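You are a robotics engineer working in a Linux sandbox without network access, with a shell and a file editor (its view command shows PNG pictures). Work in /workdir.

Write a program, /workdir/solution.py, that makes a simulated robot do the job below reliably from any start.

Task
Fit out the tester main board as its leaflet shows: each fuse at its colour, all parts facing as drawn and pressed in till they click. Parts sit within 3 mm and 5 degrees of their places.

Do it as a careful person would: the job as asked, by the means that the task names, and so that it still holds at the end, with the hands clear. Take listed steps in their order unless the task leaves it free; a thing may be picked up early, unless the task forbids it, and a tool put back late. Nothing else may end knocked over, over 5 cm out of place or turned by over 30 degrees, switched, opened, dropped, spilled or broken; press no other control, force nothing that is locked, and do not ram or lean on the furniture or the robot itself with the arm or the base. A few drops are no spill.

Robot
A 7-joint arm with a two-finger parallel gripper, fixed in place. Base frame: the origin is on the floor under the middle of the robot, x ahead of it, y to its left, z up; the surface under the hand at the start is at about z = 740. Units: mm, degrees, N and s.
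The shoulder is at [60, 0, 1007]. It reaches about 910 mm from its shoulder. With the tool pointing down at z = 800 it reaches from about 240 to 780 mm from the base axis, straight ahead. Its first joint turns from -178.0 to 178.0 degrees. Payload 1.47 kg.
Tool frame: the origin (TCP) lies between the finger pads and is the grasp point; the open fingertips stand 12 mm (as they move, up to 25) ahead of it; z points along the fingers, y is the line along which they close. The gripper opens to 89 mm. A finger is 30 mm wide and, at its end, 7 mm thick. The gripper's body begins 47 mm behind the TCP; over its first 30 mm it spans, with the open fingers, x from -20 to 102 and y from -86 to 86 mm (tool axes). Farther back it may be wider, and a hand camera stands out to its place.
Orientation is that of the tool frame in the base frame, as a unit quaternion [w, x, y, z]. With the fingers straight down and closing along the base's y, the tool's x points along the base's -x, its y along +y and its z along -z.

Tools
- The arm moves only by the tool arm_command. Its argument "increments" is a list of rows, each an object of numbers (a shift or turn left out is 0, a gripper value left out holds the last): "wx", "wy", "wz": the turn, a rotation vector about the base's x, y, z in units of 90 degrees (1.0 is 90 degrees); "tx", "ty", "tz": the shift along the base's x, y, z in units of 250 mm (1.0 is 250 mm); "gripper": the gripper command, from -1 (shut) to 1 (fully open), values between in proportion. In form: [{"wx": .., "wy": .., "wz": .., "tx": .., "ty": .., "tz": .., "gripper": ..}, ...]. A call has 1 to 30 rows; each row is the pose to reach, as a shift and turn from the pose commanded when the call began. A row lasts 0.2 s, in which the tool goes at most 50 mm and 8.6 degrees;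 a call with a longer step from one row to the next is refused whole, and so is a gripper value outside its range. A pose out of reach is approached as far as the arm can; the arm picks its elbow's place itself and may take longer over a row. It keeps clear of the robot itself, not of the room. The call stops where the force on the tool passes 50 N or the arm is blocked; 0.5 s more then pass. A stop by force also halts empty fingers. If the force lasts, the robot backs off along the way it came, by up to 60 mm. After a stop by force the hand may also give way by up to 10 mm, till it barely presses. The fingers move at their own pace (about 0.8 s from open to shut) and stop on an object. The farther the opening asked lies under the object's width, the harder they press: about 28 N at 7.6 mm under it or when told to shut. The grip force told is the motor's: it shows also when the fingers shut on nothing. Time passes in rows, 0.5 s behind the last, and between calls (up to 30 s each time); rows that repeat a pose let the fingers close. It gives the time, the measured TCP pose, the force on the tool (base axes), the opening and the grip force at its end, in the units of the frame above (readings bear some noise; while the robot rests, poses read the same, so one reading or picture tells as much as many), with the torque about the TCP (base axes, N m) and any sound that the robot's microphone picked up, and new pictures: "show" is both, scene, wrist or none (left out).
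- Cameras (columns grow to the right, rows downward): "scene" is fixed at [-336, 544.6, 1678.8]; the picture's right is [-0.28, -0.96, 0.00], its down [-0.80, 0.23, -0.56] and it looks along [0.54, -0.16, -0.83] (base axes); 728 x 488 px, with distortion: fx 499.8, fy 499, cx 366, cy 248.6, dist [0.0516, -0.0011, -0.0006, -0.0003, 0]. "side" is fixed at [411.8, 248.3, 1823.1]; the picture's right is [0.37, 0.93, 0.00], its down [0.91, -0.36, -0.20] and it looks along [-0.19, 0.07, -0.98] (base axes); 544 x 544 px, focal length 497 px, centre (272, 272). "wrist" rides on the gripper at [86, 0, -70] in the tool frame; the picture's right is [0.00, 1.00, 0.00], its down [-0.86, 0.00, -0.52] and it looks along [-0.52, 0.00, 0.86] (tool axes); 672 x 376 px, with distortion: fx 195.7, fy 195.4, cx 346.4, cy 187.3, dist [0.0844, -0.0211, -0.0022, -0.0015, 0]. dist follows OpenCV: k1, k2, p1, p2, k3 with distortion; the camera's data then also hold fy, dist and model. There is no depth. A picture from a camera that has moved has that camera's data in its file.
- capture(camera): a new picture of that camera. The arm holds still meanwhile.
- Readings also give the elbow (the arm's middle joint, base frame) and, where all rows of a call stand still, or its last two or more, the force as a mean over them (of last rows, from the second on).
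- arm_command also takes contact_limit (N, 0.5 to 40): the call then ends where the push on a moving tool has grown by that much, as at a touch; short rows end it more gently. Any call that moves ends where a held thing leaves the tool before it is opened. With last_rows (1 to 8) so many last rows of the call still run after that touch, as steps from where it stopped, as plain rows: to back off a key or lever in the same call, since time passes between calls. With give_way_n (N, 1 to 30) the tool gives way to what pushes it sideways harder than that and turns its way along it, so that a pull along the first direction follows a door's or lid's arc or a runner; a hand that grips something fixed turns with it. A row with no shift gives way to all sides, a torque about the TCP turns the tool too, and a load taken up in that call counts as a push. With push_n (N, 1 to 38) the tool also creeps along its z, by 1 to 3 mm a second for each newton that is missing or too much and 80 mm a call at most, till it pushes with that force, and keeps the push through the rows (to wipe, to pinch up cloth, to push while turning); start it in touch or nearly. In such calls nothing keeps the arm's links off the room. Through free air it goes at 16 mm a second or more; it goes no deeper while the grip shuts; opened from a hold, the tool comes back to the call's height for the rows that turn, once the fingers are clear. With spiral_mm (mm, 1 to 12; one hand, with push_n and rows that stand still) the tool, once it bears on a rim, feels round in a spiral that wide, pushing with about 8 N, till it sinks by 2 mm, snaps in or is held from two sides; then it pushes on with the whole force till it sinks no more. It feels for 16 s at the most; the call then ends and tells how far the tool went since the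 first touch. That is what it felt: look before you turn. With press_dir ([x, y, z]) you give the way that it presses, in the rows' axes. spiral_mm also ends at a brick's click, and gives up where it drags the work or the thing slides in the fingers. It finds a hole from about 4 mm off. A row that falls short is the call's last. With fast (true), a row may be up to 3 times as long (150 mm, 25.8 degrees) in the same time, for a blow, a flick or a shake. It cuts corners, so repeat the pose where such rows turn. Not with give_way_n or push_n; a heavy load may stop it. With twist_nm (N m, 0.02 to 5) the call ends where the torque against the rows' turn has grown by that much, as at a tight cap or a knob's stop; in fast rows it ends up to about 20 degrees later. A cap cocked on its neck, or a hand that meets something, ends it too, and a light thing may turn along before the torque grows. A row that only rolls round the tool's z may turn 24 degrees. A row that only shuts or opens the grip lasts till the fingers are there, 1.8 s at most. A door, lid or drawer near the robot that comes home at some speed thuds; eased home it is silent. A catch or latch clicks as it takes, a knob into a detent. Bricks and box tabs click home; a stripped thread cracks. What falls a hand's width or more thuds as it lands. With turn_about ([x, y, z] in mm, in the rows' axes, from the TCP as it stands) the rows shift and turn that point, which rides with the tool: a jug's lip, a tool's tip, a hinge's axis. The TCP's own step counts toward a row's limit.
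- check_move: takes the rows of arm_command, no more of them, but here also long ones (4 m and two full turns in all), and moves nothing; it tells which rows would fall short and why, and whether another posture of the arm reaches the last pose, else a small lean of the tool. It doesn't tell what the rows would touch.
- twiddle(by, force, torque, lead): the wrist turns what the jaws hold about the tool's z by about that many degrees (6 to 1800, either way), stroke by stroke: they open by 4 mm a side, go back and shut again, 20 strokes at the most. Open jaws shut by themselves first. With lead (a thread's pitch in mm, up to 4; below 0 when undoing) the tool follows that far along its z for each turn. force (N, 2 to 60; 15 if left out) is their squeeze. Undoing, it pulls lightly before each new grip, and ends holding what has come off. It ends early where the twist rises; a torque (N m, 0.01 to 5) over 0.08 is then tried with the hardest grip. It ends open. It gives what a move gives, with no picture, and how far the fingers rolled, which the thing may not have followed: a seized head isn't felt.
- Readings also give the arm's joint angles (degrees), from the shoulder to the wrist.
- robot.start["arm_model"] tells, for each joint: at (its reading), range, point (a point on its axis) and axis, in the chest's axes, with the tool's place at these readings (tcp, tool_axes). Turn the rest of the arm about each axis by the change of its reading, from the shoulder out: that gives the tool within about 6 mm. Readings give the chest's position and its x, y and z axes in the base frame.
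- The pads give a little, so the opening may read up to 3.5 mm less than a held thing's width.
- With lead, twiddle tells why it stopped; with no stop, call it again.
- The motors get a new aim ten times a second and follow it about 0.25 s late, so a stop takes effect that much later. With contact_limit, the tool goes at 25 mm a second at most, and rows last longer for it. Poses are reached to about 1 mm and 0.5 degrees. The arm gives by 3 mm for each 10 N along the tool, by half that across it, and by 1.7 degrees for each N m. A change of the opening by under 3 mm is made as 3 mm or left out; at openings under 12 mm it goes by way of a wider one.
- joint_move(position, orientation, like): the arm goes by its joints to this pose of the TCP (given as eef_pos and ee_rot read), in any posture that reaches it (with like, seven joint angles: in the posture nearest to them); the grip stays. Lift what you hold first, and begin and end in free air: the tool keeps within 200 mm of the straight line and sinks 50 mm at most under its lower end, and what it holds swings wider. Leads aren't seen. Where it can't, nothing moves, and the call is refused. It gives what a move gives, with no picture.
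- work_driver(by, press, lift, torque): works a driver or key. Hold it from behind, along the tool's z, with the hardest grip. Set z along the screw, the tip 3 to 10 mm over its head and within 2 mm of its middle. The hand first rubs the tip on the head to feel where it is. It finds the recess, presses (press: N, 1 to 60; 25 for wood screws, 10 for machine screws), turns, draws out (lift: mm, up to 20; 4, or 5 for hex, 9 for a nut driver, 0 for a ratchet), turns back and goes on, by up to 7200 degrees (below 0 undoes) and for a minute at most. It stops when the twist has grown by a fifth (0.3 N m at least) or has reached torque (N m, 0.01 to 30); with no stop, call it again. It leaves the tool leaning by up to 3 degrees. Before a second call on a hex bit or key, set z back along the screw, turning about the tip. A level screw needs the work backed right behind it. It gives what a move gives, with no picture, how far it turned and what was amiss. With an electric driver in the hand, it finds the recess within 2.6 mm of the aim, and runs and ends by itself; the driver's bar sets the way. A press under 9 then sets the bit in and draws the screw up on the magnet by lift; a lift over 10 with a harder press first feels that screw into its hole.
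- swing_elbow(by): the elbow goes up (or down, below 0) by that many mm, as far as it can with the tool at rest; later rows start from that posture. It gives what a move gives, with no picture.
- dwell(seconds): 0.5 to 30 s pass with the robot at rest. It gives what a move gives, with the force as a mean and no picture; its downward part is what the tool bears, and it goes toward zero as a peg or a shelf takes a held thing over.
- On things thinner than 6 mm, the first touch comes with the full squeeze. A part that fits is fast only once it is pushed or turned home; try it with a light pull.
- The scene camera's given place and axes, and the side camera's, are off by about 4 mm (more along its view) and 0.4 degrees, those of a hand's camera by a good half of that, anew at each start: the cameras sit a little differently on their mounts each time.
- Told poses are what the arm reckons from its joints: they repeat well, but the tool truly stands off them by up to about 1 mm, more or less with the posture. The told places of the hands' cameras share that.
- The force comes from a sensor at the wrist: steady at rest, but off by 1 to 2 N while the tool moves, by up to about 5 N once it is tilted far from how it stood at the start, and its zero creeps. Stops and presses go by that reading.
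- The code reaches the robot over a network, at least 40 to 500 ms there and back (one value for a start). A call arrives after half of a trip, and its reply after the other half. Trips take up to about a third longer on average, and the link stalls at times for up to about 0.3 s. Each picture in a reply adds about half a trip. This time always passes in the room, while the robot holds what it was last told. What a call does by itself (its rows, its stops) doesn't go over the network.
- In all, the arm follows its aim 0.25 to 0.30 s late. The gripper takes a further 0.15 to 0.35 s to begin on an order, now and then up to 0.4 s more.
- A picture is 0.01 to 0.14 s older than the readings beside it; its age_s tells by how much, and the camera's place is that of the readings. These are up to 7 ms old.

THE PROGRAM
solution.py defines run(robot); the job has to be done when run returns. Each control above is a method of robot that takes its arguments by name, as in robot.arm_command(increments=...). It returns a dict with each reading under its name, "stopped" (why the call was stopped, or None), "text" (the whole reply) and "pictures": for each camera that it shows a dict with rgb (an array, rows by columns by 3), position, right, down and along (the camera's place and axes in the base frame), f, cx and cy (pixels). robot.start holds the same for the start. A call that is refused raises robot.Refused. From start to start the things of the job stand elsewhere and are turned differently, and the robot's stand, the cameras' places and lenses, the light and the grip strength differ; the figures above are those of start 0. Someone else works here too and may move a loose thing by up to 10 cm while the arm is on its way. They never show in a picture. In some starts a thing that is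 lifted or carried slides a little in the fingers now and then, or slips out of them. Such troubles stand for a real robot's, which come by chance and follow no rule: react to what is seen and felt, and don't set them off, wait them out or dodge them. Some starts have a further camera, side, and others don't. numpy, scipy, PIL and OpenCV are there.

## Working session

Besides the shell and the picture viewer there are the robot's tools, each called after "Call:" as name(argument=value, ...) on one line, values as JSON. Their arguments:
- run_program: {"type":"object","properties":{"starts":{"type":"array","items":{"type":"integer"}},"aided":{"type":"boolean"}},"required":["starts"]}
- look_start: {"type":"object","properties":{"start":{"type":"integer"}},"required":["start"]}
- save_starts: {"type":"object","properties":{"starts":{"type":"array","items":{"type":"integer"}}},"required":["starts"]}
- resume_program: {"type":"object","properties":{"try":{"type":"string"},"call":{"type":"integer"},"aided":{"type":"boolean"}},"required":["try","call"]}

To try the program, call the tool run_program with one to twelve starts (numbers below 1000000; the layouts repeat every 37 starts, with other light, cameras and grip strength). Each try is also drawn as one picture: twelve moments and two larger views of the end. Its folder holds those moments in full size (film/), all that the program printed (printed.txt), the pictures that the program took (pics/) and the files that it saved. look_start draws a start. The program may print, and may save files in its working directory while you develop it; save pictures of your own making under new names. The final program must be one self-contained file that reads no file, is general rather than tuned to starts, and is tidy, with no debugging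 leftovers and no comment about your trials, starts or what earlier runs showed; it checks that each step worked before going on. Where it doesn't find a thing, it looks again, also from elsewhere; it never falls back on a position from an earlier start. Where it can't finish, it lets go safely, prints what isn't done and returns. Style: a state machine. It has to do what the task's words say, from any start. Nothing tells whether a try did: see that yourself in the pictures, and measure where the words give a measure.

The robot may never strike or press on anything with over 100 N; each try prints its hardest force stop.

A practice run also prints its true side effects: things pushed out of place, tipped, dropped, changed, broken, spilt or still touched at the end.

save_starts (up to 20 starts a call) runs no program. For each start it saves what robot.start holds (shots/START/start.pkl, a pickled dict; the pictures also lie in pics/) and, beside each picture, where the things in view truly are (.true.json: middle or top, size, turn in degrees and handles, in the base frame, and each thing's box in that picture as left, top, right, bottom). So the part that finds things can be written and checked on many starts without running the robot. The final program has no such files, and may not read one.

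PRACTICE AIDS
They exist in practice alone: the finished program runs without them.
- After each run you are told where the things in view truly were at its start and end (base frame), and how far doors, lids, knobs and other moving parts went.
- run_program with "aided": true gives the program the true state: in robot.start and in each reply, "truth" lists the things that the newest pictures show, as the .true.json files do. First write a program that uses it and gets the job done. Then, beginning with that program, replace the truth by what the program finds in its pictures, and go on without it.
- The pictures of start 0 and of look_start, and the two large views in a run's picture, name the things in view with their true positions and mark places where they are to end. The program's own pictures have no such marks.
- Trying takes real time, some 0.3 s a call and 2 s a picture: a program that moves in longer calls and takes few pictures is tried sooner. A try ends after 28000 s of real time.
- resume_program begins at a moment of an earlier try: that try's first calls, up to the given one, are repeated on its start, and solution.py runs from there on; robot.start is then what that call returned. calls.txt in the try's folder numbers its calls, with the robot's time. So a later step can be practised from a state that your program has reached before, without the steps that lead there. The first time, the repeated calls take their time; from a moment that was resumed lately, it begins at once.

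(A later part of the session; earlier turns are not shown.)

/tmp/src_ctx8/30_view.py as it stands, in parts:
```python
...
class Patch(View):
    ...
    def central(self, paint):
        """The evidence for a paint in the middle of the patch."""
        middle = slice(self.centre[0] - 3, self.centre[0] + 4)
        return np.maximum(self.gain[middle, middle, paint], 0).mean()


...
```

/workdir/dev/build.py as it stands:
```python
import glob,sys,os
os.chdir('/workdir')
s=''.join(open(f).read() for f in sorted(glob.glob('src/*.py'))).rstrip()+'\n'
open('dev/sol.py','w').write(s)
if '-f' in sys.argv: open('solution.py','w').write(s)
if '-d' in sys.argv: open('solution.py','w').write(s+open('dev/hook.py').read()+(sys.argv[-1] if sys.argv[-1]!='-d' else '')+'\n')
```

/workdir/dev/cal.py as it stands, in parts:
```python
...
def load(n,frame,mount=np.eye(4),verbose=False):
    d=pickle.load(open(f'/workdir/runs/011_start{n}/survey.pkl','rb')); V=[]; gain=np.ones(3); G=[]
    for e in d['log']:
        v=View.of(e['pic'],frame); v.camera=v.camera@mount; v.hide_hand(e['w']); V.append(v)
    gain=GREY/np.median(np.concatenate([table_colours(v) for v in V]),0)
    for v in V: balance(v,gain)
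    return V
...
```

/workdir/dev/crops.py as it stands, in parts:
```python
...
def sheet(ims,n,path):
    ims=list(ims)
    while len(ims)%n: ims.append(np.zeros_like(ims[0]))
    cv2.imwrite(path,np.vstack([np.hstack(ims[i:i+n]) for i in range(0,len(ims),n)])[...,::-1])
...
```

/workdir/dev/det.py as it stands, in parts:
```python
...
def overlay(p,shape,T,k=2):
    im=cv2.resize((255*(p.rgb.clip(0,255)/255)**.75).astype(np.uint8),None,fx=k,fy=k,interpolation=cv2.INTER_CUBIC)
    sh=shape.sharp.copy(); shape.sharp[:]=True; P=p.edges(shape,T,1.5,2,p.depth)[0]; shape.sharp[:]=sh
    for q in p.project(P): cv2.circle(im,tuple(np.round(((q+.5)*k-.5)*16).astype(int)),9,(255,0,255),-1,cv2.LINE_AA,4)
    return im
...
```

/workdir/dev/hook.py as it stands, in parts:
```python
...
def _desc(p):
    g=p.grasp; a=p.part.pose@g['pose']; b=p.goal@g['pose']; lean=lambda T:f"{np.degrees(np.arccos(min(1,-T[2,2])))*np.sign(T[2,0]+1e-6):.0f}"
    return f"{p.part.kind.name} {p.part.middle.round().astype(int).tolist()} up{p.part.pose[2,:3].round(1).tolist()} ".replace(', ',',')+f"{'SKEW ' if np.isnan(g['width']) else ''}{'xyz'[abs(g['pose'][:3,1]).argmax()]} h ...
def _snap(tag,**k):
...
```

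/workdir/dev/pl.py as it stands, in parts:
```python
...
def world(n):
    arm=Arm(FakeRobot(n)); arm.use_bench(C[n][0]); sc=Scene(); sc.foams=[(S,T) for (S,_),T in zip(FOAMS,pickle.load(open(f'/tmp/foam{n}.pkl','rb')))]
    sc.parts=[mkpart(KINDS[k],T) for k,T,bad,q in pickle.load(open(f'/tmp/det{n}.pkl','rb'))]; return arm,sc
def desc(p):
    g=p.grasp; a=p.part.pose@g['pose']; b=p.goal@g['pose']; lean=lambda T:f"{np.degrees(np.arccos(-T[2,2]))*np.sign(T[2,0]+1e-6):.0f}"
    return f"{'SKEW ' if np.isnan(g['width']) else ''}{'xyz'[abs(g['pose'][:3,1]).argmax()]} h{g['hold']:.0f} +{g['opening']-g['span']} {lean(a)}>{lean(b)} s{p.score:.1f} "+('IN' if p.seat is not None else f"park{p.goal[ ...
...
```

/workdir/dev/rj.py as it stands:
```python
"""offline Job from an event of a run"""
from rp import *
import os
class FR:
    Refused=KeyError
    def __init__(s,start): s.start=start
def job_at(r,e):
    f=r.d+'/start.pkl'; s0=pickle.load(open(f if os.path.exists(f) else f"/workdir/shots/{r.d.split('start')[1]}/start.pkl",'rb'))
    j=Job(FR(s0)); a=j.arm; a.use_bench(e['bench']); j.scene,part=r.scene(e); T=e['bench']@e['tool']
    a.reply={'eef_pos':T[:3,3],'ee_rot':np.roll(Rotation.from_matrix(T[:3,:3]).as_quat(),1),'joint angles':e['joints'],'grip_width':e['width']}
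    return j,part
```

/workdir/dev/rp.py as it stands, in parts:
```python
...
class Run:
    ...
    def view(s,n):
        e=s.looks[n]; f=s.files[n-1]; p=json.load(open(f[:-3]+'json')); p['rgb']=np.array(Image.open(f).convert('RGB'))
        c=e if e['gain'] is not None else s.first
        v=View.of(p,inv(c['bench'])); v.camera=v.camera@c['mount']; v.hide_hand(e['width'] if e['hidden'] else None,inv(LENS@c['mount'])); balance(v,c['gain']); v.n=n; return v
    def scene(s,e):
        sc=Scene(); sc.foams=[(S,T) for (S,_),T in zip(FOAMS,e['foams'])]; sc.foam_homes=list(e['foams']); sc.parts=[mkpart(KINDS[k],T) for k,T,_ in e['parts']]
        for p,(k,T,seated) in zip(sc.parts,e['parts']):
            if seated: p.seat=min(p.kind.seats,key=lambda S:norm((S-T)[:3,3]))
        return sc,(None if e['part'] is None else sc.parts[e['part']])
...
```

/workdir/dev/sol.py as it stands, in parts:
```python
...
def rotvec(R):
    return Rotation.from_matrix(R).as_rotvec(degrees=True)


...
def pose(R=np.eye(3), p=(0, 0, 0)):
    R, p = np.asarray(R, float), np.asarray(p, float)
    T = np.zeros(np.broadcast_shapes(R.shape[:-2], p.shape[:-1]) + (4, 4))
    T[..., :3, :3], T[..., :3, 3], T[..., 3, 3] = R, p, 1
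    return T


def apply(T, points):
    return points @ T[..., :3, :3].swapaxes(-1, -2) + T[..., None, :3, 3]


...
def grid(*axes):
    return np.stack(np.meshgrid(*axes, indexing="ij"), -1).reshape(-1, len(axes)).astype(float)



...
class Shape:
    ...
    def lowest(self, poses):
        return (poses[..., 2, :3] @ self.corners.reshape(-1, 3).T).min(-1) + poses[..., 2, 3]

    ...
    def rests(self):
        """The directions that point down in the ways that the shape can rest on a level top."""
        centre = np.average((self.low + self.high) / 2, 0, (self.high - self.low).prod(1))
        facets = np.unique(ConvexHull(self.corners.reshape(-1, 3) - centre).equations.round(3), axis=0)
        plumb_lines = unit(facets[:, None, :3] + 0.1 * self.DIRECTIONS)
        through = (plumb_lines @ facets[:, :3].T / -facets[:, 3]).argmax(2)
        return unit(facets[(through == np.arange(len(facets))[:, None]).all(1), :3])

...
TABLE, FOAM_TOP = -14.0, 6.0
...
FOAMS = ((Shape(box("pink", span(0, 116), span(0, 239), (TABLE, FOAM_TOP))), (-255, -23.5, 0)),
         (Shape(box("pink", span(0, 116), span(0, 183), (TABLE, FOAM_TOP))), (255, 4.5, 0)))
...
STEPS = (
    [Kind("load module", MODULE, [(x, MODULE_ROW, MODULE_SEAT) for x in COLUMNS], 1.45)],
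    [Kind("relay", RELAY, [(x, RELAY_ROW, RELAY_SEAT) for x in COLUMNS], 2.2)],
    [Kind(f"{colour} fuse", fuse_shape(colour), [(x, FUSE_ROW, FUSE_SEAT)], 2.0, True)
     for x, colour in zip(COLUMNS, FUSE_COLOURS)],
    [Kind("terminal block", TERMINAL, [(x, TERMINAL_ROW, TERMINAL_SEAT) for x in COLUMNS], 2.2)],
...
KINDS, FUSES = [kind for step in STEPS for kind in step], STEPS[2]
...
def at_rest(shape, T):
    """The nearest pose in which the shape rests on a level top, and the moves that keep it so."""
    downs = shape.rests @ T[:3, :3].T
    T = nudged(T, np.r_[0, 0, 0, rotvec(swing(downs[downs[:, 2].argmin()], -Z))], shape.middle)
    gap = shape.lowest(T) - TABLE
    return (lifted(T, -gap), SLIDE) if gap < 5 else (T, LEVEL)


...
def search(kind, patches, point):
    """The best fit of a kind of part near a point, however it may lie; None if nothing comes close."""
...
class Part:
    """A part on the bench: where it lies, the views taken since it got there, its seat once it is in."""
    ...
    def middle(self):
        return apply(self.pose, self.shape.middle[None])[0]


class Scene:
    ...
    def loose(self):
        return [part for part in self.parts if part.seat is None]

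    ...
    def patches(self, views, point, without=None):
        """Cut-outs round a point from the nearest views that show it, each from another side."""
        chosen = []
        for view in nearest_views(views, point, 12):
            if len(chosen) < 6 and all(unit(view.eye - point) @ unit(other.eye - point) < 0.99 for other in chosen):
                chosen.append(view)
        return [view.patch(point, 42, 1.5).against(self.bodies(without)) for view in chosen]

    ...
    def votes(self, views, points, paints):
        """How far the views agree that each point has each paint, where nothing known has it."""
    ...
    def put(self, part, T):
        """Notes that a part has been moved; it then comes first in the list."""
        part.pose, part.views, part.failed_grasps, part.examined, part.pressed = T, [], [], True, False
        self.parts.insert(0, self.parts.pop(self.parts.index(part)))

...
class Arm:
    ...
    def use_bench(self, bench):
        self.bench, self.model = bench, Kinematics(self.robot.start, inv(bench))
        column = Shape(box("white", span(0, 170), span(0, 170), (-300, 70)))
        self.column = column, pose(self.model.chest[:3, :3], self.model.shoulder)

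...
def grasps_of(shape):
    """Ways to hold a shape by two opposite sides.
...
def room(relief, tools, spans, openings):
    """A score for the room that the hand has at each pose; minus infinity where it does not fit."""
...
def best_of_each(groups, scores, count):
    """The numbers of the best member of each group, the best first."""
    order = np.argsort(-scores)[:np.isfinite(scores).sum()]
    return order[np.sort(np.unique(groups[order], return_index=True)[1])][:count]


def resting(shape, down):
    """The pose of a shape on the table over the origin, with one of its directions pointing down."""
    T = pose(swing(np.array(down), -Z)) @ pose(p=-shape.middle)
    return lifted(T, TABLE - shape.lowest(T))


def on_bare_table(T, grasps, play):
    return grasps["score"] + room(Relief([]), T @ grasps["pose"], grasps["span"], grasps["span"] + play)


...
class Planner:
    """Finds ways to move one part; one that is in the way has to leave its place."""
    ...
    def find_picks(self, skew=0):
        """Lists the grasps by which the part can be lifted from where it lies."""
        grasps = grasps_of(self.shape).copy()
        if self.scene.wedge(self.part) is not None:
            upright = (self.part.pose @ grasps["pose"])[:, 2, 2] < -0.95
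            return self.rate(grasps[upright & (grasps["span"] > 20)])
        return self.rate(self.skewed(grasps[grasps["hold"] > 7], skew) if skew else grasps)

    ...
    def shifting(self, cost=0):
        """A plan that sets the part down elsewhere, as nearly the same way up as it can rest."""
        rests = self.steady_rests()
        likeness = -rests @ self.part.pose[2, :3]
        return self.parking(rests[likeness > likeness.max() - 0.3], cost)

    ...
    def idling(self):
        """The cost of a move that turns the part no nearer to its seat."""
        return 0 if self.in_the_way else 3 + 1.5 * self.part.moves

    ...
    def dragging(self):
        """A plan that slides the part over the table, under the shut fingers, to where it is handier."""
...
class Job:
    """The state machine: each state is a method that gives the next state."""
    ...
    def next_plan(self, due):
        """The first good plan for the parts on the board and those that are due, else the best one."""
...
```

View /tmp/a.png

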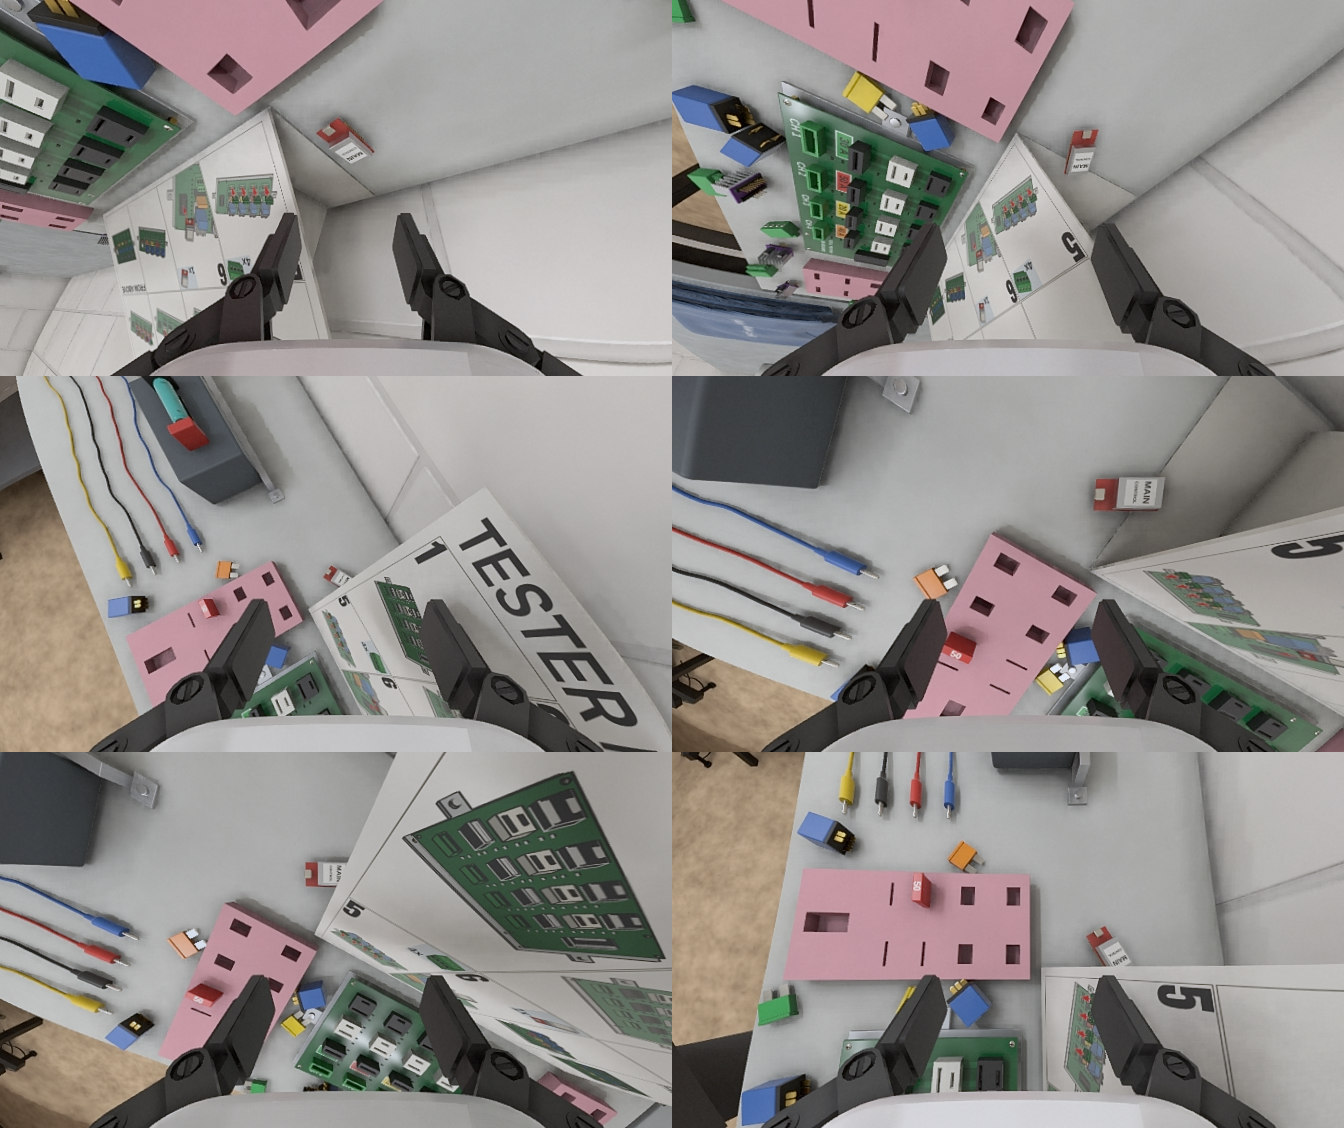

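```bash
cd /workdir/dev; export OMP_NUM_THREADS=1 OPENBLAS_NUM_THREADS=1; cat > c39.py <<'E'
from rj import *
from pl import desc
r=Run('039_start39'); ev=[e for e in r.E if e['tag']=='plan']
j,_=job_at(r,ev[2]); print('shoulder',j.arm.model.shoulder.round())
p=next(p for p in j.scene.parts if p.kind is KINDS[-1]); print(p.middle,rotvec(p.pose[:3,:3]))
P=Planner(j.arm,j.scene,p)
g=grasps_of(p.shape); t=p.pose@g['pose']
for play in (14,8,4):
    s=room(P.relief,t,g['span'],g['span']+play); print(play,np.isfinite(s).sum())
P.find_picks(); print(len(P.picks))
for sk in (-40,-20,20,40):
    x=P.find_picks(sk).shifting(6+P.idling()); print(sk,len(P.picks),x and desc(x))
x=P.dragging(); print('drag',len(P.picks),x and desc(x))
e=[e for e in r.E if e['tag']=='survey'][2]; print([ (T[:3,3].round(),rotvec(T[:3,:3]).round()) for k,T,_ in e['parts'] if k==len(KINDS)-1])
E
python3 c39.py; grep -n "PALM" -A12 ../src/20_shape.py | head -50
```

```text
shoulder [  62. -493.  253.]
[-244.09  171.96   -4.72] [ 0.   -0.    6.98]
14 280
8 285
4 287
0
-40 52 SKEW x h8 +4 -30>-30 s-10.9 park[220,-125]up[0,0,1]
-20 0 None
20 0 None
40 0 None
drag 0 None
[(array([-233.,  175.,   -0.]), array([-27.,   7., -44.]))]
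```

```bash
cd /workdir/dev; export OMP_NUM_THREADS=1 OPENBLAS_NUM_THREADS=1; cat > c41.py <<'E'
from rj import *
from pl import desc
r=Run('039_start41'); ev=[e for e in r.E if e['tag']=='plan']
j,_=job_at(r,ev[8]); print('shoulder',j.arm.model.shoulder.round())
p=next(p for p in j.scene.parts if p.kind is KINDS[-1]); print(p.middle,p.pose[:3,:3].round(2)); print(p.shape.rests.round(2))
P=Planner(j.arm,j.scene,p); P.find_picks(); k=P.picks; t=p.pose@k['pose']
for i in best_of_each(k['attitude'],k['score'],60):
    a=k['attitude'][i]; m=k['attitude']==a
    up=resting(p.shape,(0,0,-1))
    print('xyz'[abs(k['pose'][i][:3,1]).argmax()],'dirpart',k['pose'][i][:3,2].round(2),'lean',round(np.degrees(np.arccos(-t[i][2,2]))*np.sign(t[i][2,0])),'h',round(k['hold'][m].max(),1),'s',round(k['score'][i],1),'upright',on_bare_table(up,k[m],8).max().round(1))
E
python3 c41.py
```

```text
shoulder [ 162. -494.  253.]
[-355.   -125.     -0.87] [[-0.15 -0.    0.99]
 [ 0.    1.    0.  ]
 [-0.99  0.   -0.15]]
[[-0.99 -0.    0.15]
 [-0.93  0.   -0.36]
 [ 0.    0.   -1.  ]
 [-0.    0.    1.  ]
 [ 0.93 -0.   -0.36]
 [ 0.99 -0.    0.15]]
y dirpart [0.99 0.   0.13] lean 1 h 8.4 s 2.3 upright -inf
y dirpart [0.97 0.   0.26] lean -6 h 8.3 s 2.2 upright -inf
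y dirpart [1. 0. 0.] lean 9 h 8.3 s 2.2 upright -inf
y dirpart [ 0.99  0.   -0.13] lean 16 h 8.2 s 2.1 upright -inf
y dirpart [0.92 0.   0.38] lean -14 h 8.3 s 2.0 upright -inf
y dirpart [0.99 0.   0.13] lean -1 h 8.4 s 2.0 upright -inf
y dirpart [0.97 0.   0.26] lean 6 h 8.3 s 1.9 upright -inf
y dirpart [1. 0. 0.] lean -9 h 8.3 s 1.9 upright -inf
y dirpart [ 0.97  0.   -0.26] lean 24 h 8.2 s 1.9 upright -inf
y dirpart [ 0.99  0.   -0.13] lean -16 h 8.2 s 1.9 upright -inf
y dirpart [ 0.97  0.   -0.26] lean -24 h 8.2 s 1.8 upright -inf
y dirpart [0.92 0.   0.38] lean 14 h 8.3 s 1.6 upright -inf
y dirpart [ 0.92  0.   -0.38] lean 31 h 8.2 s 1.5 upright -inf
y dirpart [0.87 0.   0.5 ] lean -21 h 8.3 s 1.3 upright -inf
y dirpart [0.87 0.   0.5 ] lean 21 h 8.3 s 1.0 upright -inf
y dirpart [ 0.87  0.   -0.5 ] lean 39 h 8.3 s 0.9 upright -inf
z dirpart [1. 0. 0.] lean 9 h 9.4 s 0.8 upright -inf
z dirpart [ 0.99 -0.13  0.  ] lean -12 h 7.7 s 0.7 upright -inf
y dirpart [ 0.92  0.   -0.38] lean -31 h 8.2 s 0.7 upright -2.3
z dirpart [0.99 0.13 0.  ] lean 12 h 7.9 s 0.7 upright -inf
z dirpart [ 0.97 -0.26  0.  ] lean -17 h 7.3 s 0.6 upright -inf
z dirpart [1. 0. 0.] lean -9 h 9.4 s 0.6 upright -inf
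z dirpart [0.97 0.26 0.  ] lean 17 h 7.3 s 0.5 upright -inf
z dirpart [0.99 0.13 0.  ] lean -12 h 7.9 s 0.5 upright -inf
z dirpart [ 0.99 -0.13  0.  ] lean 12 h 7.7 s 0.5 upright -inf
z dirpart [ 0.92 -0.38  0.  ] lean -24 h 7.3 s 0.4 upright -inf
z dirpart [0.97 0.26 0.  ] lean -17 h 7.3 s 0.4 upright -inf
z dirpart [ 0.97 -0.26  0.  ] lean 17 h 7.3 s 0.3 upright -inf
z dirpart [0.92 0.38 0.  ] lean 24 h 7.1 s 0.3 upright -inf
z dirpart [0.92 0.38 0.  ] lean -24 h 7.1 s 0.2 upright -inf
y dirpart [ 0.79  0.   -0.61] lean 46 h 8.1 s 0.2 upright -inf
z dirpart [ 0.92 -0.38  0.  ] lean 24 h 7.3 s 0.1 upright -inf
z dirpart [0.87 0.5  0.  ] lean -31 h 7.0 s -0.0 upright -inf
z dirpart [0.87 0.5  0.  ] lean 31 h 7.0 s -0.1 upright -inf
z dirpart [ 0.87 -0.5   0.  ] lean -31 h 7.1 s -0.1 upright -inf
z dirpart [0.79 0.61 0.  ] lean -38 h 6.8 s -0.3 upright -inf
z dirpart [ 0.87 -0.5   0.  ] lean 31 h 7.1 s -0.4 upright -inf
z dirpart [0.79 0.61 0.  ] lean 38 h 6.8 s -0.5 upright -inf
y dirpart [ 0.71  0.   -0.71] lean 54 h 8.2 s -0.8 upright -inf
z dirpart [0.71 0.71 0.  ] lean -46 h 5.9 s -1.1 upright -inf
z dirpart [0.71 0.71 0.  ] lean 46 h 6.6 s -1.2 upright -inf
y dirpart [ 0.61  0.   -0.79] lean 61 h 5.9 s -2.4 upright -inf
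```

```bash
cd /workdir/dev; export OMP_NUM_THREADS=1 OPENBLAS_NUM_THREADS=1; ls /tmp/det*.pkl /tmp/foam*.pkl 2>/dev/null | tr '\n' ' '; ls ../shots | tr '\n' ' '; ls -d ../runs/011*; cat det.py | head -40; cat > ini.py <<'E'
from rj import *
from pl import world
S={}
for d in sorted(glob.glob('/workdir/runs/*/events.pkl')):
    n=d.split('/')[-2]
    if int(n[:3])<14: continue
    r=Run(n); L=int(n.split('start')[1])%37
    if r.first and len(r.first['parts'])==17 and not any(s for _,_,s in r.first['parts']) and (os.path.exists(r.d+'/start.pkl') or os.path.exists(f"/workdir/shots/{n.split('start')[1]}/start.pkl")):
        f=r.d+'/start.pkl'; s0=pickle.load(open(f if os.path.exists(f) else f"/workdir/shots/{n.split('start')[1]}/start.pkl",'rb')); s0.pop('pictures',0)
        S[L]=(s0,r.first['bench'],r.first['foams'],[(k,T) for k,T,_ in r.first['parts']],n)
for n in range(27):
    if n not in S and os.path.exists(f'/tmp/det{n}.pkl'):
        a,sc=world(n); s0=dict(a.robot.start); s0.pop('pictures',0); S[n]=(s0,a.bench,[T for _,T in sc.foams],[(KINDS.index(p.kind),p.pose) for p in sc.parts],'det')
pickle.dump(S,open('/workdir/dev/scenes.pkl','wb'))
for n in sorted(S):
    s0,b,f,ps,src=S[n]; print(n,src,apply(inv(b),np.array([[60,0,1007.]])).round(),[(T[:3,3].round().tolist(),T[2,:3].round(1).tolist()) for k,T in ps if k==len(KINDS)-1])
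E
python3 ini.py
```

```text
/tmp/det0.pkl /tmp/det1.pkl /tmp/det10.pkl /tmp/det12.pkl /tmp/det13.pkl /tmp/det2.pkl /tmp/det20.pkl /tmp/det21.pkl /tmp/det24.pkl /tmp/det4.pkl /tmp/det6.pkl /tmp/det9.pkl /tmp/foam0.pkl /tmp/foam1.pkl /tmp/foam10.pkl /tmp/foam12.pkl /tmp/foam13.pkl /tmp/foam2.pkl /tmp/foam20.pkl /tmp/foam21.pkl /tmp/foam24.pkl /tmp/foam4.pkl /tmp/foam6.pkl /tmp/foam9.pkl 0 1 10 11 12 13 14 15 16 17 18 19 2 20 21 22 23 24 25 26 3 4 5 6 7 8 9 ../runs/011_start0
../runs/011_start1
../runs/011_start10
../runs/011_start12
../runs/011_start13
../runs/011_start2
../runs/011_start20
../runs/011_start21
../runs/011_start24
../runs/011_start4
../runs/011_start6
../runs/011_start9
from cal import *
from crops import sheet
C=pickle.load(open('/workdir/dev/cal.pkl','rb'))
import types
def mkpart(k,T): return Part(k,types.SimpleNamespace(pose=T),[])
def setup(n):
    B,m=C[n]; V=load(n,inv(B),m); sc=Scene(); sc.foams=[(S,slide_to_fit(V,S,T,14)) for S,T in sc.foams]
    return B,V,sc
def overlay(p,shape,T,k=2):
    im=cv2.resize((255*(p.rgb.clip(0,255)/255)**.75).astype(np.uint8),None,fx=k,fy=k,interpolation=cv2.INTER_CUBIC)
    sh=shape.sharp.copy(); shape.sharp[:]=True; P=p.edges(shape,T,1.5,2,p.depth)[0]; shape.sharp[:]=sh
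    for q in p.project(P): cv2.circle(im,tuple(np.round(((q+.5)*k-.5)*16).astype(int)),9,(255,0,255),-1,cv2.LINE_AA,4)
    return im
def compare(part,B,tr):
    T=B@part.pose; c=apply(T,part.shape.middle[None])[0]; key=part.kind.name.split()
    ts=[t for t in tr if all(k in t['name'] for k in key)]
    if not ts: return None
    t=min(ts,key=lambda t:norm(c-t['centre'])); yaw=np.degrees(np.arctan2(T[1,0],T[0,0])); tilt=np.degrees(np.arccos(T[2,2])); per=180 if part.kind.reversible else 360
    return t,c-t['centre'],(yaw-t['yaw']+per/2)%per-per/2,tilt-t['tilt'],T[2,0]
def report(sc,B,n,only_bad=False):
    tr=truth(n); used=[]
    for part in sc.parts:
        r=compare(part,B,tr); s=''; bad=False
        if r:
            t,d,dy,dt,xz=r; bad=norm(d)>2.5 or abs(dt)>5 or abs(dy)>5 and abs(xz)<.9; s=f"d {d.round(1)} yaw {dy:.0f} tilt {dt:.0f}/{t['tilt']} xz {xz:.1f}"+(' BAD' if bad else '')
            if norm(d)<12: used.append(t)
        part.bad=bad
        if bad or not r or not only_bad: print(f' {n} {part.kind.name:14s} {part.middle.round().astype(int)} c {part.fit.colours:.1f} e {part.fit.edges:.2f} a {part.fit.area:.0f} l {part.fit.lead:.0f}',s)
    for t in tr:
        if t not in used: print(f' {n} MISSED',t['name'],apply(inv(B),np.array([t['centre']]))[0].round(),t['tilt'])
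if __name__=='__main__':
    for n in map(int,sys.argv[2:]):
        t=time.time(); B,V,sc=setup(n); t1=time.time(); sc.discover(V); print(n,'time',round(t1-t,1),round(time.time()-t1,1))
        report(sc,B,n,sys.argv[1]=='b')
        pickle.dump([(KINDS.index(p.kind),p.pose,p.bad,p.fit.quality) for p in sc.parts],open(f'/tmp/det{n}.pkl','wb'))
        pickle.dump([T for _,T in sc.foams],open(f'/tmp/foam{n}.pkl','wb')); ims=[]
        for part in sc.parts: ims+=[overlay(p,part.shape,part.pose)[26:226,26:226] for p in (sc.patches(V,part.middle,part)*2)[:2]]
        sheet(ims,8,f'/tmp/det{n}.png')
0 028_start37 [[ 163. -442.  254.]] [([-346.0, 149.0, -7.0], [-0.0, -0.0, 1.0])]
1 022_start1 [[ 112. -592.  253.]] [([-25.0, -105.0, -7.0], [0.0, 0.0, 1.0])]
2 039_start39 [[  62. -493.  253.]] [([-244.0, 172.0, -7.0], [0.0, 0.0, 1.0])]
3 028_start40 [[  62. -592.  253.]] [([22.0, -104.0, 4.0], [-0.0, 0.2, -1.0])]
4 039_start41 [[ 162. -494.  253.]] [([-184.0, -34.0, -2.0], [0.0, 0.0, -1.0])]
5 028_start42 [[ 112. -542.  253.]] [([-297.0, -160.0, -7.0], [0.0, 0.0, 1.0])]
6 028_start43 [[ 170. -475.  253.]] [([-376.0, 42.0, -7.0], [0.0, -0.0, 1.0])]
7 027_start7 [[  12. -492.  252.]] [([-357.0, 105.0, -6.0], [0.0, 0.0, 1.0])]
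8 028_start45 [[ 111. -442.  252.]] [([-158.0, -27.0, -5.0], [-0.0, 0.1, 1.0])]
9 022_start9 [[ 120. -374.  252.]] [([-328.0, 37.0, -7.0], [-0.0, 0.0, 1.0])]
10 028_start47 [[ 162. -492.  253.]] [([-92.0, -134.0, -7.0], [0.0, -0.0, 1.0])]
11 028_start48 [[ 212. -492.  253.]] [([-255.0, -113.0, 6.0], [0.0, 0.0, 1.0])]
12 028_start49 [[ 170. -375.  253.]] [([-88.0, 97.0, 7.0], [0.9, -0.4, 0.3])]
13 028_start50 [[  69. -374.  253.]] [([-63.0, -106.0, -1.0], [1.0, -0.0, -0.1])]
14 028_start51 [[  19. -375.  253.]] [([-132.0, -159.0, -7.0], [-0.0, 0.0, 1.0])]
20 027_start20 [[ 112. -544.  252.]] [([-75.0, -103.0, -4.0], [0.0, -0.2, 1.0])]
21 det [[ 112. -443.  253.]] [([-335.0, 143.0, -7.0], [-0.0, 0.0, 1.0])]
24 det [[  12. -442.  252.]] [([-85.0, -135.0, -7.0], [0.0, 0.0, 1.0])]
```

```bash
cd /workdir/dev; export OMP_NUM_THREADS=1 OPENBLAS_NUM_THREADS=1; cat > sim.py <<'E'
"""plan chains with perfect execution: sim.py THRESH layouts..."""
import pickle,sys,time,types
from sol import *
S=pickle.load(open('/workdir/dev/scenes.pkl','rb'))
def mkpart(k,T): return Part(k,types.SimpleNamespace(pose=T,quality=4,lead=999),[])
def desc(p):
    g=p.grasp; a=p.part.pose@g['pose']; b=p.goal@g['pose']; lean=lambda T:f"{np.degrees(np.arccos(min(1,-T[2,2])))*np.sign(T[2,0]+1e-6):.0f}"
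    return f"{p.part.kind.name[-10:]} {p.part.middle.round().astype(int).tolist()} up{p.part.pose[2,:3].round(1).tolist()} ".replace(', ',',')+f"{'SKEW ' if np.isnan(g['width']) else ''}{'xyz'[abs(g['pose'][:3,1]).argmax()]} h{g['hold']:.0f} +{g['opening']-g['span']} {lean(a)}>{lean(b)} s{p.score:.1f} "+(p.manner.upper()+' ')*(p.manner!='pick')+(f'IN {p.seat[0,3]:.0f}' if p.seat is not None else f"park{p.goal[:2,3].round().astype(int).tolist()} up{p.goal[2,:3].round(1).tolist()}".replace(' ',''))
def world(n):
    s0,b,f,ps,_=S[n]; j=Job(types.SimpleNamespace(start=s0)); j.arm.use_bench(b); sc=j.scene
    sc.foams=[(Sh,T) for (Sh,_),T in zip(FOAMS,f)]; sc.foam_homes=list(f); sc.parts=[mkpart(KINDS[k],T) for k,T in ps]; return j
def settle(p,T):
    if hasattr(p.shape,'rests') and abs(p.shape.lowest(T)-TABLE)<3: return at_rest(p.shape,T)[0]
    return T
def chain(j,steps=STEPS):
    sc=j.scene; log=[]; stuck=[]
    for step in steps:
        for it in range(60):
            due=[p for p in sc.loose() if p.kind in step]
            if not due: break
            plan=j.next_plan(due)
            if not plan: [sc.parts.remove(p) for p in due]; stuck+=due; break
            p=plan.part; log.append((p,plan.score,desc(plan))); p.moves+=1
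            sc.put(p,plan.goal if plan.seat is not None else settle(p,plan.goal)); p.seat=plan.seat
    return log,stuck
if __name__=='__main__':
    for n in (list(map(int,sys.argv[2:])) or S):
        j=world(n); t=time.time(); log,stuck=chain(j)
        print(n,'moves',len(log),'cpu',round(time.time()-t),'STUCK'*bool(stuck),[(p.kind.name,p.middle.round().tolist()) for p in stuck],flush=True)
        seen={}
        for p,s,d in log:
            seen[p]=seen.get(p,0)+1
            if (s<float(sys.argv[1]) or p.moves>3) and seen[p]<7: print('    ',d)
E
python3 build.py; (python3 sim.py -5 0 1 2 3 4 5 6 7 8 > /tmp/s1.txt 2>&1 &) ; python3 sim.py -5 9 10 11 12 13 14 20 21 24 > /tmp/s2.txt 2>&1; sleep 20; cat /tmp/s1.txt /tmp/s2.txt
```

```text
0 moves 33 cpu 23  []
     relay [-340,-62,-3] up[-0.0,1.0,-0.0] x h7 +8 15>15 s-5.8 park[-120,-143]up[0.0,1.0,-0.0]
1 moves 36 cpu 24  []
     relay [-335,-82,-3] up[-0.0,1.0,-0.0] z h5 +14 8>8 s-6.9 park[-118,-130]up[0.0,1.0,-0.0]
     relay [-253,150,-3] up[-0.0,1.0,-0.0] SKEW x h9 +8 37>37 s-9.5 park[34,-124]up[0.0,1.0,-0.0]
     red fuse [-340,-124,-11] up[0.0,1.0,0.1] z h6 +14 3>3 s-4.6 park[-157,-121]up[0.0,1.0,0.1]
     red fuse [-155,-125,-11] up[0.0,1.0,0.1] x h9 +14 4>4 s-1.9 park[-157,-121]up[0.0,1.0,0.1]
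     red fuse [-155,-125,-11] up[0.0,1.0,0.1] x h9 +14 4>4 s-3.6 park[-159,-123]up[0.0,1.0,0.1]
     red fuse [-155,-125,-11] up[0.0,1.0,0.1] x h8 +14 57>-30 s-2.5 IN -52
2 moves 37 cpu 25  []
     ellow fuse [-170,-21,-9] up[0.0,-1.0,-0.0] z h5 +8 -7>-8 s-5.9 park[-157,-121]up[0.0,-1.0,0.1]
     ellow fuse [-155,-125,-11] up[0.0,-1.0,0.1] x h9 +14 -3>-3 s-2.4 park[-159,-123]up[0.0,-1.0,0.1]
     ellow fuse [-155,-125,-11] up[0.0,-1.0,0.1] x h9 +14 -3>-3 s-4.1 park[-89,-130]up[0.0,-1.0,0.1]
     ellow fuse [-85,-130,-11] up[0.0,-1.0,0.1] x h6 +14 49>-38 s-3.3 IN 4
     controller [-244,172,-5] up[0.0,0.0,1.0] SKEW x h7 +8 38>37 s-10.2 park[-15,-130]up[0.0,0.0,1.0]
3 moves 37 cpu 31  []
     relay [-177,-98,-3] up[-0.0,1.0,-0.0] SKEW x h7 +14 -23>-23 s-6.2 park[-45,-143]up[0.0,1.0,-0.0]
     ellow fuse [-171,10,-6] up[0.3,-1.0,0.0] SKEW x h8 +8 16>9 s-7.9 park[-159,-123]up[0.0,-1.0,0.1]
     inal block [342,119,-7] up[-0.0,1.0,-0.0] z h10 +14 15>15 s-5.8 park[346,-60]up[0.0,1.0,0.0]
     inal block [314,74,-7] up[0.0,1.0,0.0] z h12 +14 0>0 s-6.0 park[346,-60]up[0.0,1.0,0.0]
     controller [22,-104,1] up[-0.0,0.2,-1.0] x h10 +14 11>-0 s-3.2 park[160,-125]up[-0.0,-0.0,-1.0]
     controller [160,-125,-5] up[-0.0,0.0,-1.0] y h5 +14 52>-29 s-2.7 park[160,-123]up[-1.0,0.0,-0.2]
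     controller [160,-125,-1] up[-1.0,0.0,-0.2] y h5 +14 -31>68 s-4.5 park[160,-125]up[0.0,0.0,1.0]
     controller [160,-125,-5] up[0.0,0.0,1.0] x h13 +14 0>0 s3.1 IN 113
4 moves 38 cpu 37  []
     red fuse [-357,40,-11] up[0.0,-1.0,0.1] x h6 +14 12>12 s-5.9 park[-157,-121]up[0.0,-1.0,0.1]
     relay [-351,79,-3] up[0.0,1.0,-0.0] SKEW x h19 +14 -22>-22 s-6.0 park[149,-119]up[0.0,1.0,-0.0]
     relay [-298,156,-3] up[-0.0,1.0,-0.0] SKEW x h19 +14 22>22 s-6.7 park[149,-131]up[0.0,1.0,-0.0]
     controller [-184,-34,-5] up[0.0,0.0,-1.0] y h7 +14 -7>-8 s-5.1 park[-155,-125]up[-0.0,-0.0,-1.0]
5 moves 36 cpu 26  []
     relay [-181,-19,-1] up[-0.1,1.0,-0.0] z h6 +14 14>23 s-6.3 park[-161,-136]up[0.0,1.0,-0.0]
     range fuse [-375,100,-11] up[0.0,-1.0,0.1] x h5 +14 41>41 s-5.3 park[-11,-128]up[0.0,-1.0,0.1]
     ellow fuse [-162,90,-11] up[0.0,1.0,0.1] x h0 +0 0>0 s-9.8 DRAG park[-158,44]up[0.0,1.0,0.1]
     inal block [232,119,-7] up[0.0,1.0,0.0] z h0 +0 15>15 s-9.3 DRAG park[273,153]up[0.0,1.0,0.0]
6 moves 32 cpu 21  []
7 moves 37 cpu 27  []
     inal block [176,55,-7] up[0.0,1.0,0.0] z h12 +14 0>0 s-5.2 park[175,-117]up[0.0,1.0,0.0]
     inal block [234,129,-7] up[0.0,1.0,0.0] x h7 +4 -7>-8 s-7.1 park[167,-125]up[0.0,1.0,0.0]
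8 moves 35 cpu 26  []
     relay [-339,141,-3] up[-0.0,1.0,-0.0] SKEW x h19 +14 -22>-22 s-5.1 park[-166,-119]up[0.0,1.0,-0.0]
     range fuse [-332,-146,-11] up[0.0,-1.0,0.1] x h9 +14 3>3 s-0.9 park[-351,-123]up[0.0,-1.0,0.1]
     range fuse [-355,-125,-11] up[0.0,-1.0,0.1] x h9 +14 -4>-4 s-2.6 park[-351,-123]up[0.0,-1.0,0.1]
     range fuse [-355,-125,-11] up[0.0,-1.0,0.1] x h9 +14 3>3 s-4.0 park[-351,-123]up[0.0,-1.0,0.1]
     range fuse [-355,-125,-11] up[0.0,-1.0,0.1] x h6 +14 42>-45 s-4.4 IN 60
9 moves 34 cpu 23  []
     oad module [340,-115,-3] up[0.0,-1.0,-0.1] x h10 +14 53>-45 s-5.0 IN 60
     ellow fuse [-178,-66,-11] up[-0.0,1.0,0.1] z h6 +14 3>3 s-4.8 park[-159,-127]up[0.0,1.0,0.1]
     ellow fuse [-155,-125,-11] up[0.0,1.0,0.1] x h9 +14 4>4 s-2.7 park[-159,-125]up[0.0,1.0,0.1]
     ellow fuse [-155,-125,-11] up[0.0,1.0,0.1] x h10 +14 4>4 s-4.5 park[-159,-127]up[0.0,1.0,0.1]
     ellow fuse [-155,-125,-11] up[0.0,1.0,0.1] x h6 +14 49>-37 s-4.4 IN 4
     inal block [304,115,-7] up[0.0,1.0,0.0] x h15 +14 0>0 s-3.0 park[335,-118]up[0.0,1.0,0.0]
     inal block [340,-115,-7] up[0.0,1.0,0.0] x h15 +14 0>0 s-3.8 park[340,-121]up[0.0,1.0,0.0]
     inal block [340,-115,-7] up[0.0,1.0,0.0] x h10 +14 -37>52 s-0.2 park[280,170]up[0.0,0.0,1.0]
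     inal block [280,170,0] up[0.0,0.0,1.0] x h16 +14 0>0 s4.1 IN 60
10 moves 37 cpu 30  []
     oad module [185,101,5] up[0.8,-0.4,-0.5] y h5 +8 22>-19 s-8.6 park[333,-131]up[1.0,0.0,-0.1]
     relay [-267,133,-3] up[0.0,1.0,-0.0] SKEW x h16 +14 -23>-23 s-5.7 park[-22,-130]up[0.0,1.0,-0.0]
     range fuse [-357,-141,-11] up[-0.0,-1.0,0.1] x h9 +14 -3>-3 s-1.3 park[-359,-125]up[0.0,-1.0,0.1]
     range fuse [-355,-125,-11] up[0.0,-1.0,0.1] x h9 +14 -3>-3 s-2.6 park[-159,-123]up[0.0,-1.0,0.1]
     range fuse [-155,-125,-11] up[0.0,-1.0,0.1] x h9 +14 4>4 s-4.0 park[-157,-121]up[0.0,-1.0,0.1]
     range fuse [-155,-125,-11] up[0.0,-1.0,0.1] x h6 +14 42>-45 s-4.5 IN 60
     inal block [267,177,-7] up[-0.0,1.0,0.0] SKEW x h15 +14 -7>-8 s-5.2 park[167,-125]up[0.0,1.0,0.0]
11 moves 28 cpu 18  []
     relay [-159,72,2] up[0.5,0.9,-0.0] z h7 +14 -1>-30 s-6.8 park[149,-119]up[0.0,1.0,-0.0]
12 moves 35 cpu 32  []
     range fuse [-343,-75,-10] up[0.0,1.0,0.0] x h6 +8 -2>-3 s-4.1 park[-355,-71]up[0.0,1.0,0.1]
     range fuse [-355,-75,-11] up[0.0,1.0,0.1] x h9 +14 4>4 s-3.1 park[-157,-121]up[0.0,1.0,0.1]
     range fuse [-155,-125,-11] up[0.0,1.0,0.1] x h9 +14 4>4 s-3.8 park[-159,-123]up[0.0,1.0,0.1]
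     range fuse [-155,-125,-11] up[0.0,1.0,0.1] x h11 +14 -3>-3 s-5.2 park[-157,-121]up[0.0,1.0,0.1]
     range fuse [-155,-125,-11] up[0.0,1.0,0.1] x h7 +14 42>-45 s-5.9 IN 60
     controller [-90,95,8] up[0.9,-0.4,0.3] z h5 +8 41>60 s-12.5 park[280,142]up[1.0,0.0,-0.2]
     controller [280,140,-1] up[1.0,0.0,-0.2] y h5 +14 -31>68 s-5.4 park[-65,-130]up[0.0,0.0,1.0]
13 moves 36 cpu 22  []
     range fuse [-323,-113,-11] up[0.0,-1.0,0.1] x h8 +14 4>4 s-2.2 park[-335,-111]up[0.0,-1.0,0.1]
     range fuse [-335,-115,-11] up[0.0,-1.0,0.1] x h9 +14 -3>-3 s-2.5 park[-335,-111]up[0.0,-1.0,0.1]
     range fuse [-335,-115,-11] up[0.0,-1.0,0.1] x h9 +14 -3>-3 s-4.1 park[-333,-111]up[0.0,-1.0,0.1]
     range fuse [-335,-115,-11] up[0.0,-1.0,0.1] x h7 +14 64>-23 s-4.3 IN 60
     inal block [337,-57,-7] up[0.0,1.0,0.0] z h13 +14 0>0 s-5.4 park[340,-114]up[0.0,1.0,0.0]
     controller [-62,-108,-1] up[1.0,-0.0,-0.1] y h8 +14 -8>-6 s-5.8 park[332,-126]up[1.0,0.0,-0.2]
     controller [330,-125,-1] up[1.0,0.0,-0.2] y h5 +14 -31>68 s-6.6 park[180,-125]up[0.0,0.0,1.0]
14 moves 47 cpu 50  []
     relay [-242,115,-3] up[0.0,1.0,-0.0] x h0 +0 0>0 s-7.8 DRAG park[-299,143]up[0.0,1.0,-0.0]
     relay [-287,145,-3] up[0.0,1.0,-0.0] x h18 +14 0>0 s-3.8 park[-349,31]up[0.0,1.0,-0.0]
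     relay [-355,20,-3] up[0.0,1.0,-0.0] x h18 +14 53>-37 s1.2 park[-355,20]up[0.0,0.0,1.0]
     relay [-355,20,7] up[0.0,0.0,1.0] x h18 +14 -8>-8 s4.6 IN 60
     range fuse [-329,148,-11] up[0.0,-1.0,0.1] x h9 +14 3>3 s-1.2 park[-351,-118]up[0.0,-1.0,0.1]
     range fuse [-355,-120,-11] up[0.0,-1.0,0.1] x h9 +14 3>3 s-2.4 park[-351,-120]up[0.0,-1.0,0.1]
     range fuse [-355,-120,-11] up[0.0,-1.0,0.1] x h9 +14 3>3 s-3.9 park[-351,-122]up[0.0,-1.0,0.1]
     range fuse [-355,-120,-11] up[0.0,-1.0,0.1] x h9 +14 3>3 s-5.4 park[-351,-122]up[0.0,-1.0,0.1]
     range fuse [-355,-120,-11] up[0.0,-1.0,0.1] x h7 +14 57>-30 s-6.4 IN 60
     ellow fuse [-175,62,-11] up[0.0,1.0,0.1] x h6 +4 -26>-26 s-6.8 park[-353,64]up[0.0,1.0,0.1]
     ellow fuse [-355,60,-11] up[0.0,1.0,0.1] x h11 +14 -3>-3 s-2.3 park[-365,134]up[0.0,1.0,0.1]
     ellow fuse [-365,130,-11] up[0.0,1.0,0.1] x h9 +14 4>4 s-4.1 park[-359,97]up[0.0,1.0,0.1]
     ellow fuse [-355,95,-11] up[0.0,1.0,0.1] x h9 +14 4>4 s-5.4 park[-359,97]up[0.0,1.0,0.1]
     ellow fuse [-355,95,-11] up[0.0,1.0,0.1] x h9 +14 4>4 s-6.8 park[-359,97]up[0.0,1.0,0.1]
     ellow fuse [-355,95,-11] up[0.0,1.0,0.1] x h8 +14 57>-30 s-8.5 IN 4
     inal block [372,-74,-7] up[0.0,1.0,-0.0] SKEW x h11 +14 0>0 s-6.2 park[325,141]up[0.0,1.0,0.0]
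     inal block [162,84,-7] up[-0.0,1.0,0.0] x h0 +0 0>0 s-7.8 DRAG park[192,78]up[-0.0,1.0,0.0]
     inal block [192,84,-7] up[-0.0,1.0,0.0] x h14 +14 0>0 s-4.9 park[195,53]up[0.0,1.0,0.0]
     inal block [190,50,-7] up[0.0,1.0,-0.0] x h15 +14 0>0 s-5.3 park[195,53]up[0.0,1.0,0.0]
     inal block [190,50,-7] up[0.0,1.0,-0.0] x h15 +14 0>0 s-6.8 park[196,-40]up[0.0,1.0,0.0]
     inal block [190,-40,-7] up[0.0,1.0,-0.0] x h15 +14 0>0 s-8.3 park[195,-43]up[0.0,1.0,0.0]
     inal block [190,-40,-7] up[0.0,1.0,-0.0] x h15 +14 0>0 s-9.8 park[195,-43]up[0.0,1.0,0.0]
20 moves 38 cpu 28  []
     relay [-275,169,8] up[-0.0,-0.1,-1.0] SKEW y h18 +14 40>43 s-7.6 park[45,-130]up[-0.0,-0.0,-1.0]
     relay [45,-130,7] up[-0.0,-0.0,-1.0] x h15 +14 -38>52 s0.9 park[32,-130]up[0.0,1.0,-0.0]
     relay [45,-130,-3] up[0.0,1.0,-0.0] x h16 +14 -38>52 s0.7 park[45,-130]up[0.0,0.0,1.0]
     relay [45,-130,7] up[0.0,0.0,1.0] x h18 +14 -8>-8 s4.6 IN 4
     relay [-333,61,-3] up[0.0,1.0,-0.0] z h6 +14 23>23 s-7.7 park[-161,-136]up[0.0,1.0,-0.0]
     range fuse [-351,-148,-11] up[0.0,1.0,0.1] x h11 +14 -3>-3 s-0.8 park[-157,-121]up[0.0,1.0,0.1]
     range fuse [-155,-125,-11] up[0.0,1.0,0.1] x h9 +14 4>4 s-1.9 park[-157,-121]up[0.0,1.0,0.1]
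     range fuse [-155,-125,-11] up[0.0,1.0,0.1] x h9 +14 4>4 s-3.6 park[-159,-123]up[0.0,1.0,0.1]
     range fuse [-155,-125,-11] up[0.0,1.0,0.1] x h7 +14 49>-37 s-4.0 IN 60
21 moves 33 cpu 24  []
     range fuse [-393,61,-11] up[0.0,1.0,0.1] x h9 +14 -4>-4 s-2.2 park[-159,-123]up[0.0,1.0,0.1]
     range fuse [-155,-125,-11] up[0.0,1.0,0.1] x h9 +14 4>4 s-2.1 park[-157,-121]up[0.0,1.0,0.1]
     range fuse [-155,-125,-11] up[0.0,1.0,0.1] x h9 +14 4>4 s-3.6 park[-159,-123]up[0.0,1.0,0.1]
     range fuse [-155,-125,-11] up[0.0,1.0,0.1] x h9 +14 4>4 s-5.1 park[-159,-123]up[0.0,1.0,0.1]
     range fuse [-155,-125,-11] up[0.0,1.0,0.1] x h9 +14 4>4 s-6.5 park[-159,-123]up[0.0,1.0,0.1]
     range fuse [-155,-125,-11] up[0.0,1.0,0.1] x h7 +14 42>-45 s-6.9 IN 60
24 moves 39 cpu 38  []
     relay [-316,55,-3] up[-0.0,1.0,-0.0] SKEW x h7 +14 -23>-23 s-6.1 park[-355,-52]up[0.0,1.0,-0.0]
     relay [-168,-1,2] up[-0.3,1.0,-0.0] z h6 +14 -6>-23 s-6.2 park[-339,-59]up[0.0,1.0,-0.0]
     relay [-165,67,-3] up[-0.0,1.0,-0.0] SKEW x h8 +14 8>8 s-8.1 park[-345,-83]up[0.0,1.0,-0.0]
     range fuse [-392,83,-11] up[-0.0,1.0,0.1] x h9 +14 -11>-11 s-1.3 park[-357,-61]up[0.0,1.0,0.1]
     range fuse [-355,-65,-11] up[0.0,1.0,0.1] x h9 +14 4>4 s-1.9 park[-357,-61]up[0.0,1.0,0.1]
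     range fuse [-355,-65,-11] up[0.0,1.0,0.1] x h9 +14 4>4 s-3.8 park[-357,-61]up[0.0,1.0,0.1]
     red fuse [-316,-14,-11] up[0.0,-1.0,0.1] z h5 +14 3>3 s-4.5 park[-343,-1]up[0.0,-1.0,0.1]
     red fuse [-345,-5,-11] up[0.0,-1.0,0.1] x h9 +14 -3>-3 s-2.3 park[-345,-1]up[0.0,-1.0,0.1]
     red fuse [-345,-5,-11] up[0.0,-1.0,0.1] x h9 +14 4>4 s-3.7 park[-345,-1]up[0.0,-1.0,0.1]
     red fuse [-345,-5,-11] up[0.0,-1.0,0.1] x h6 +14 49>-38 s-4.3 IN -52
     range fuse [-355,-65,-11] up[0.0,1.0,0.1] x h11 +14 -3>-3 s-5.0 park[-355,-61]up[0.0,1.0,0.1]
     range fuse [-355,-65,-11] up[0.0,1.0,0.1] x h8 +14 57>-30 s-4.2 IN 60
     inal block [166,73,-7] up[0.0,1.0,0.0] z h0 +0 0>0 s-8.3 DRAG park[161,57]up[0.0,1.0,0.0]
```

```bash
cd /workdir/dev; export OMP_NUM_THREADS=1 OPENBLAS_NUM_THREADS=1; cat > c39b.py <<'E'
from rj import *
r=Run('039_start39'); e=[e for e in r.E if e['tag']=='revise'][-1]; ims=[]
for ns in ([25,26],[84,85,86],[25,26,84,85,86],list(range(27,46)),list(range(46,65))):
    sc,_=r.scene(e); V=[r.view(n) for n in ns]; K=KINDS[-1]; sc.parts=[p for p in sc.parts if p.kind is not K]
    pts=grid(np.arange(-290,-190,5),np.arange(120,215,5),np.arange(-10,46,5)); v=sc.votes(V,pts,['maroon'])[:,0]; i=v.argmax()
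    P=sc.patches(V,pts[i]); print(ns[:3],'vote',v[i].round(2),pts[i],len(P),[round(p.central('maroon'),1) for p in P])
    for pt in (pts[i],np.array([-233,175,-5.])):
        P=sc.patches(V,pt); f=P and search(K,P,pt)
        if f: print('   fit',len(P),f.pose[:3,3].round(),rotvec(f.pose[:3,:3]).round(),round(f.quality,2),round(f.colours,2),round(f.edges,2),round(f.area))
    if f and len(ns)!=2: ims+=[overlay(p,K.shape,f.pose,2) for p in P[:6]]
sheet(ims,6,'/tmp/a.png')
E
python3 c39b.py; sed -n '/^def nearest_views/,/^def /p' ../src/*.py | head -20; sed -n '/def central/,/def /p' ../src/30_view.py;  sed -n '/def spots/,/def /p' ../src/30_view.py
```

```text
def nearest_views(views, point, count):
    showing = [view for view in views if view.spots(point)[1]]
    return sorted(showing, key=lambda view: norm(view.eye - point))[:count]


def slide_to_fit(views, shape, T, spread):
    def central(self, paint):
        """The evidence for a paint in the middle of the patch."""
        middle = slice(self.centre[0] - 3, self.centre[0] + 4)
        return np.maximum(self.gain[middle, middle, paint], 0).mean()


def robust_solve(rows, misses, weights, scale, prior, pull=0):
    def spots(self, points):
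        """Row and column of each point, and whether the picture shows that pixel."""
        at = np.rint(self.project(points)[..., ::-1]).astype(int)
        inside = np.clip(at, 0, np.subtract(self.size, 1))
        spot = inside[..., 0], inside[..., 1]
        return spot, (at == inside).all(-1) & (self.blind[spot] == 0)

    def hide_hand(self, width, tool=inv(LENS)):Traceback (most recent call last):
  File "/workdir/dev/c39b.py", line 5, in <module>
    pts=grid(np.arange(-290,-190,5),np.arange(120,215,5),np.arange(-10,46,5)); v=sc.votes(V,pts,['maroon'])[:,0]; i=v.argmax()
                                                                                 ~~~~~~~~^^^^^^^^^^^^^^^^^^
  File "/workdir/dev/sol.py", line 940, in votes
    depth, gain = view.evidence(self.bodies(), paints)
                  ~~~~~~~~~~~~~^^^^^^^^^^^^^^^^^^^^^^^
  File "/workdir/dev/sol.py", line 532, in evidence
    gain = colour_table()[:, paints][colour] - colour_table()[colour, paint][..., None]
           ~~~~~~~~~~~~~~^^^^^^^^^^^
IndexError: only integers, slices (`:`), ellipsis (`...`), numpy.newaxis (`None`) and integer or boolean arrays are valid indices
```

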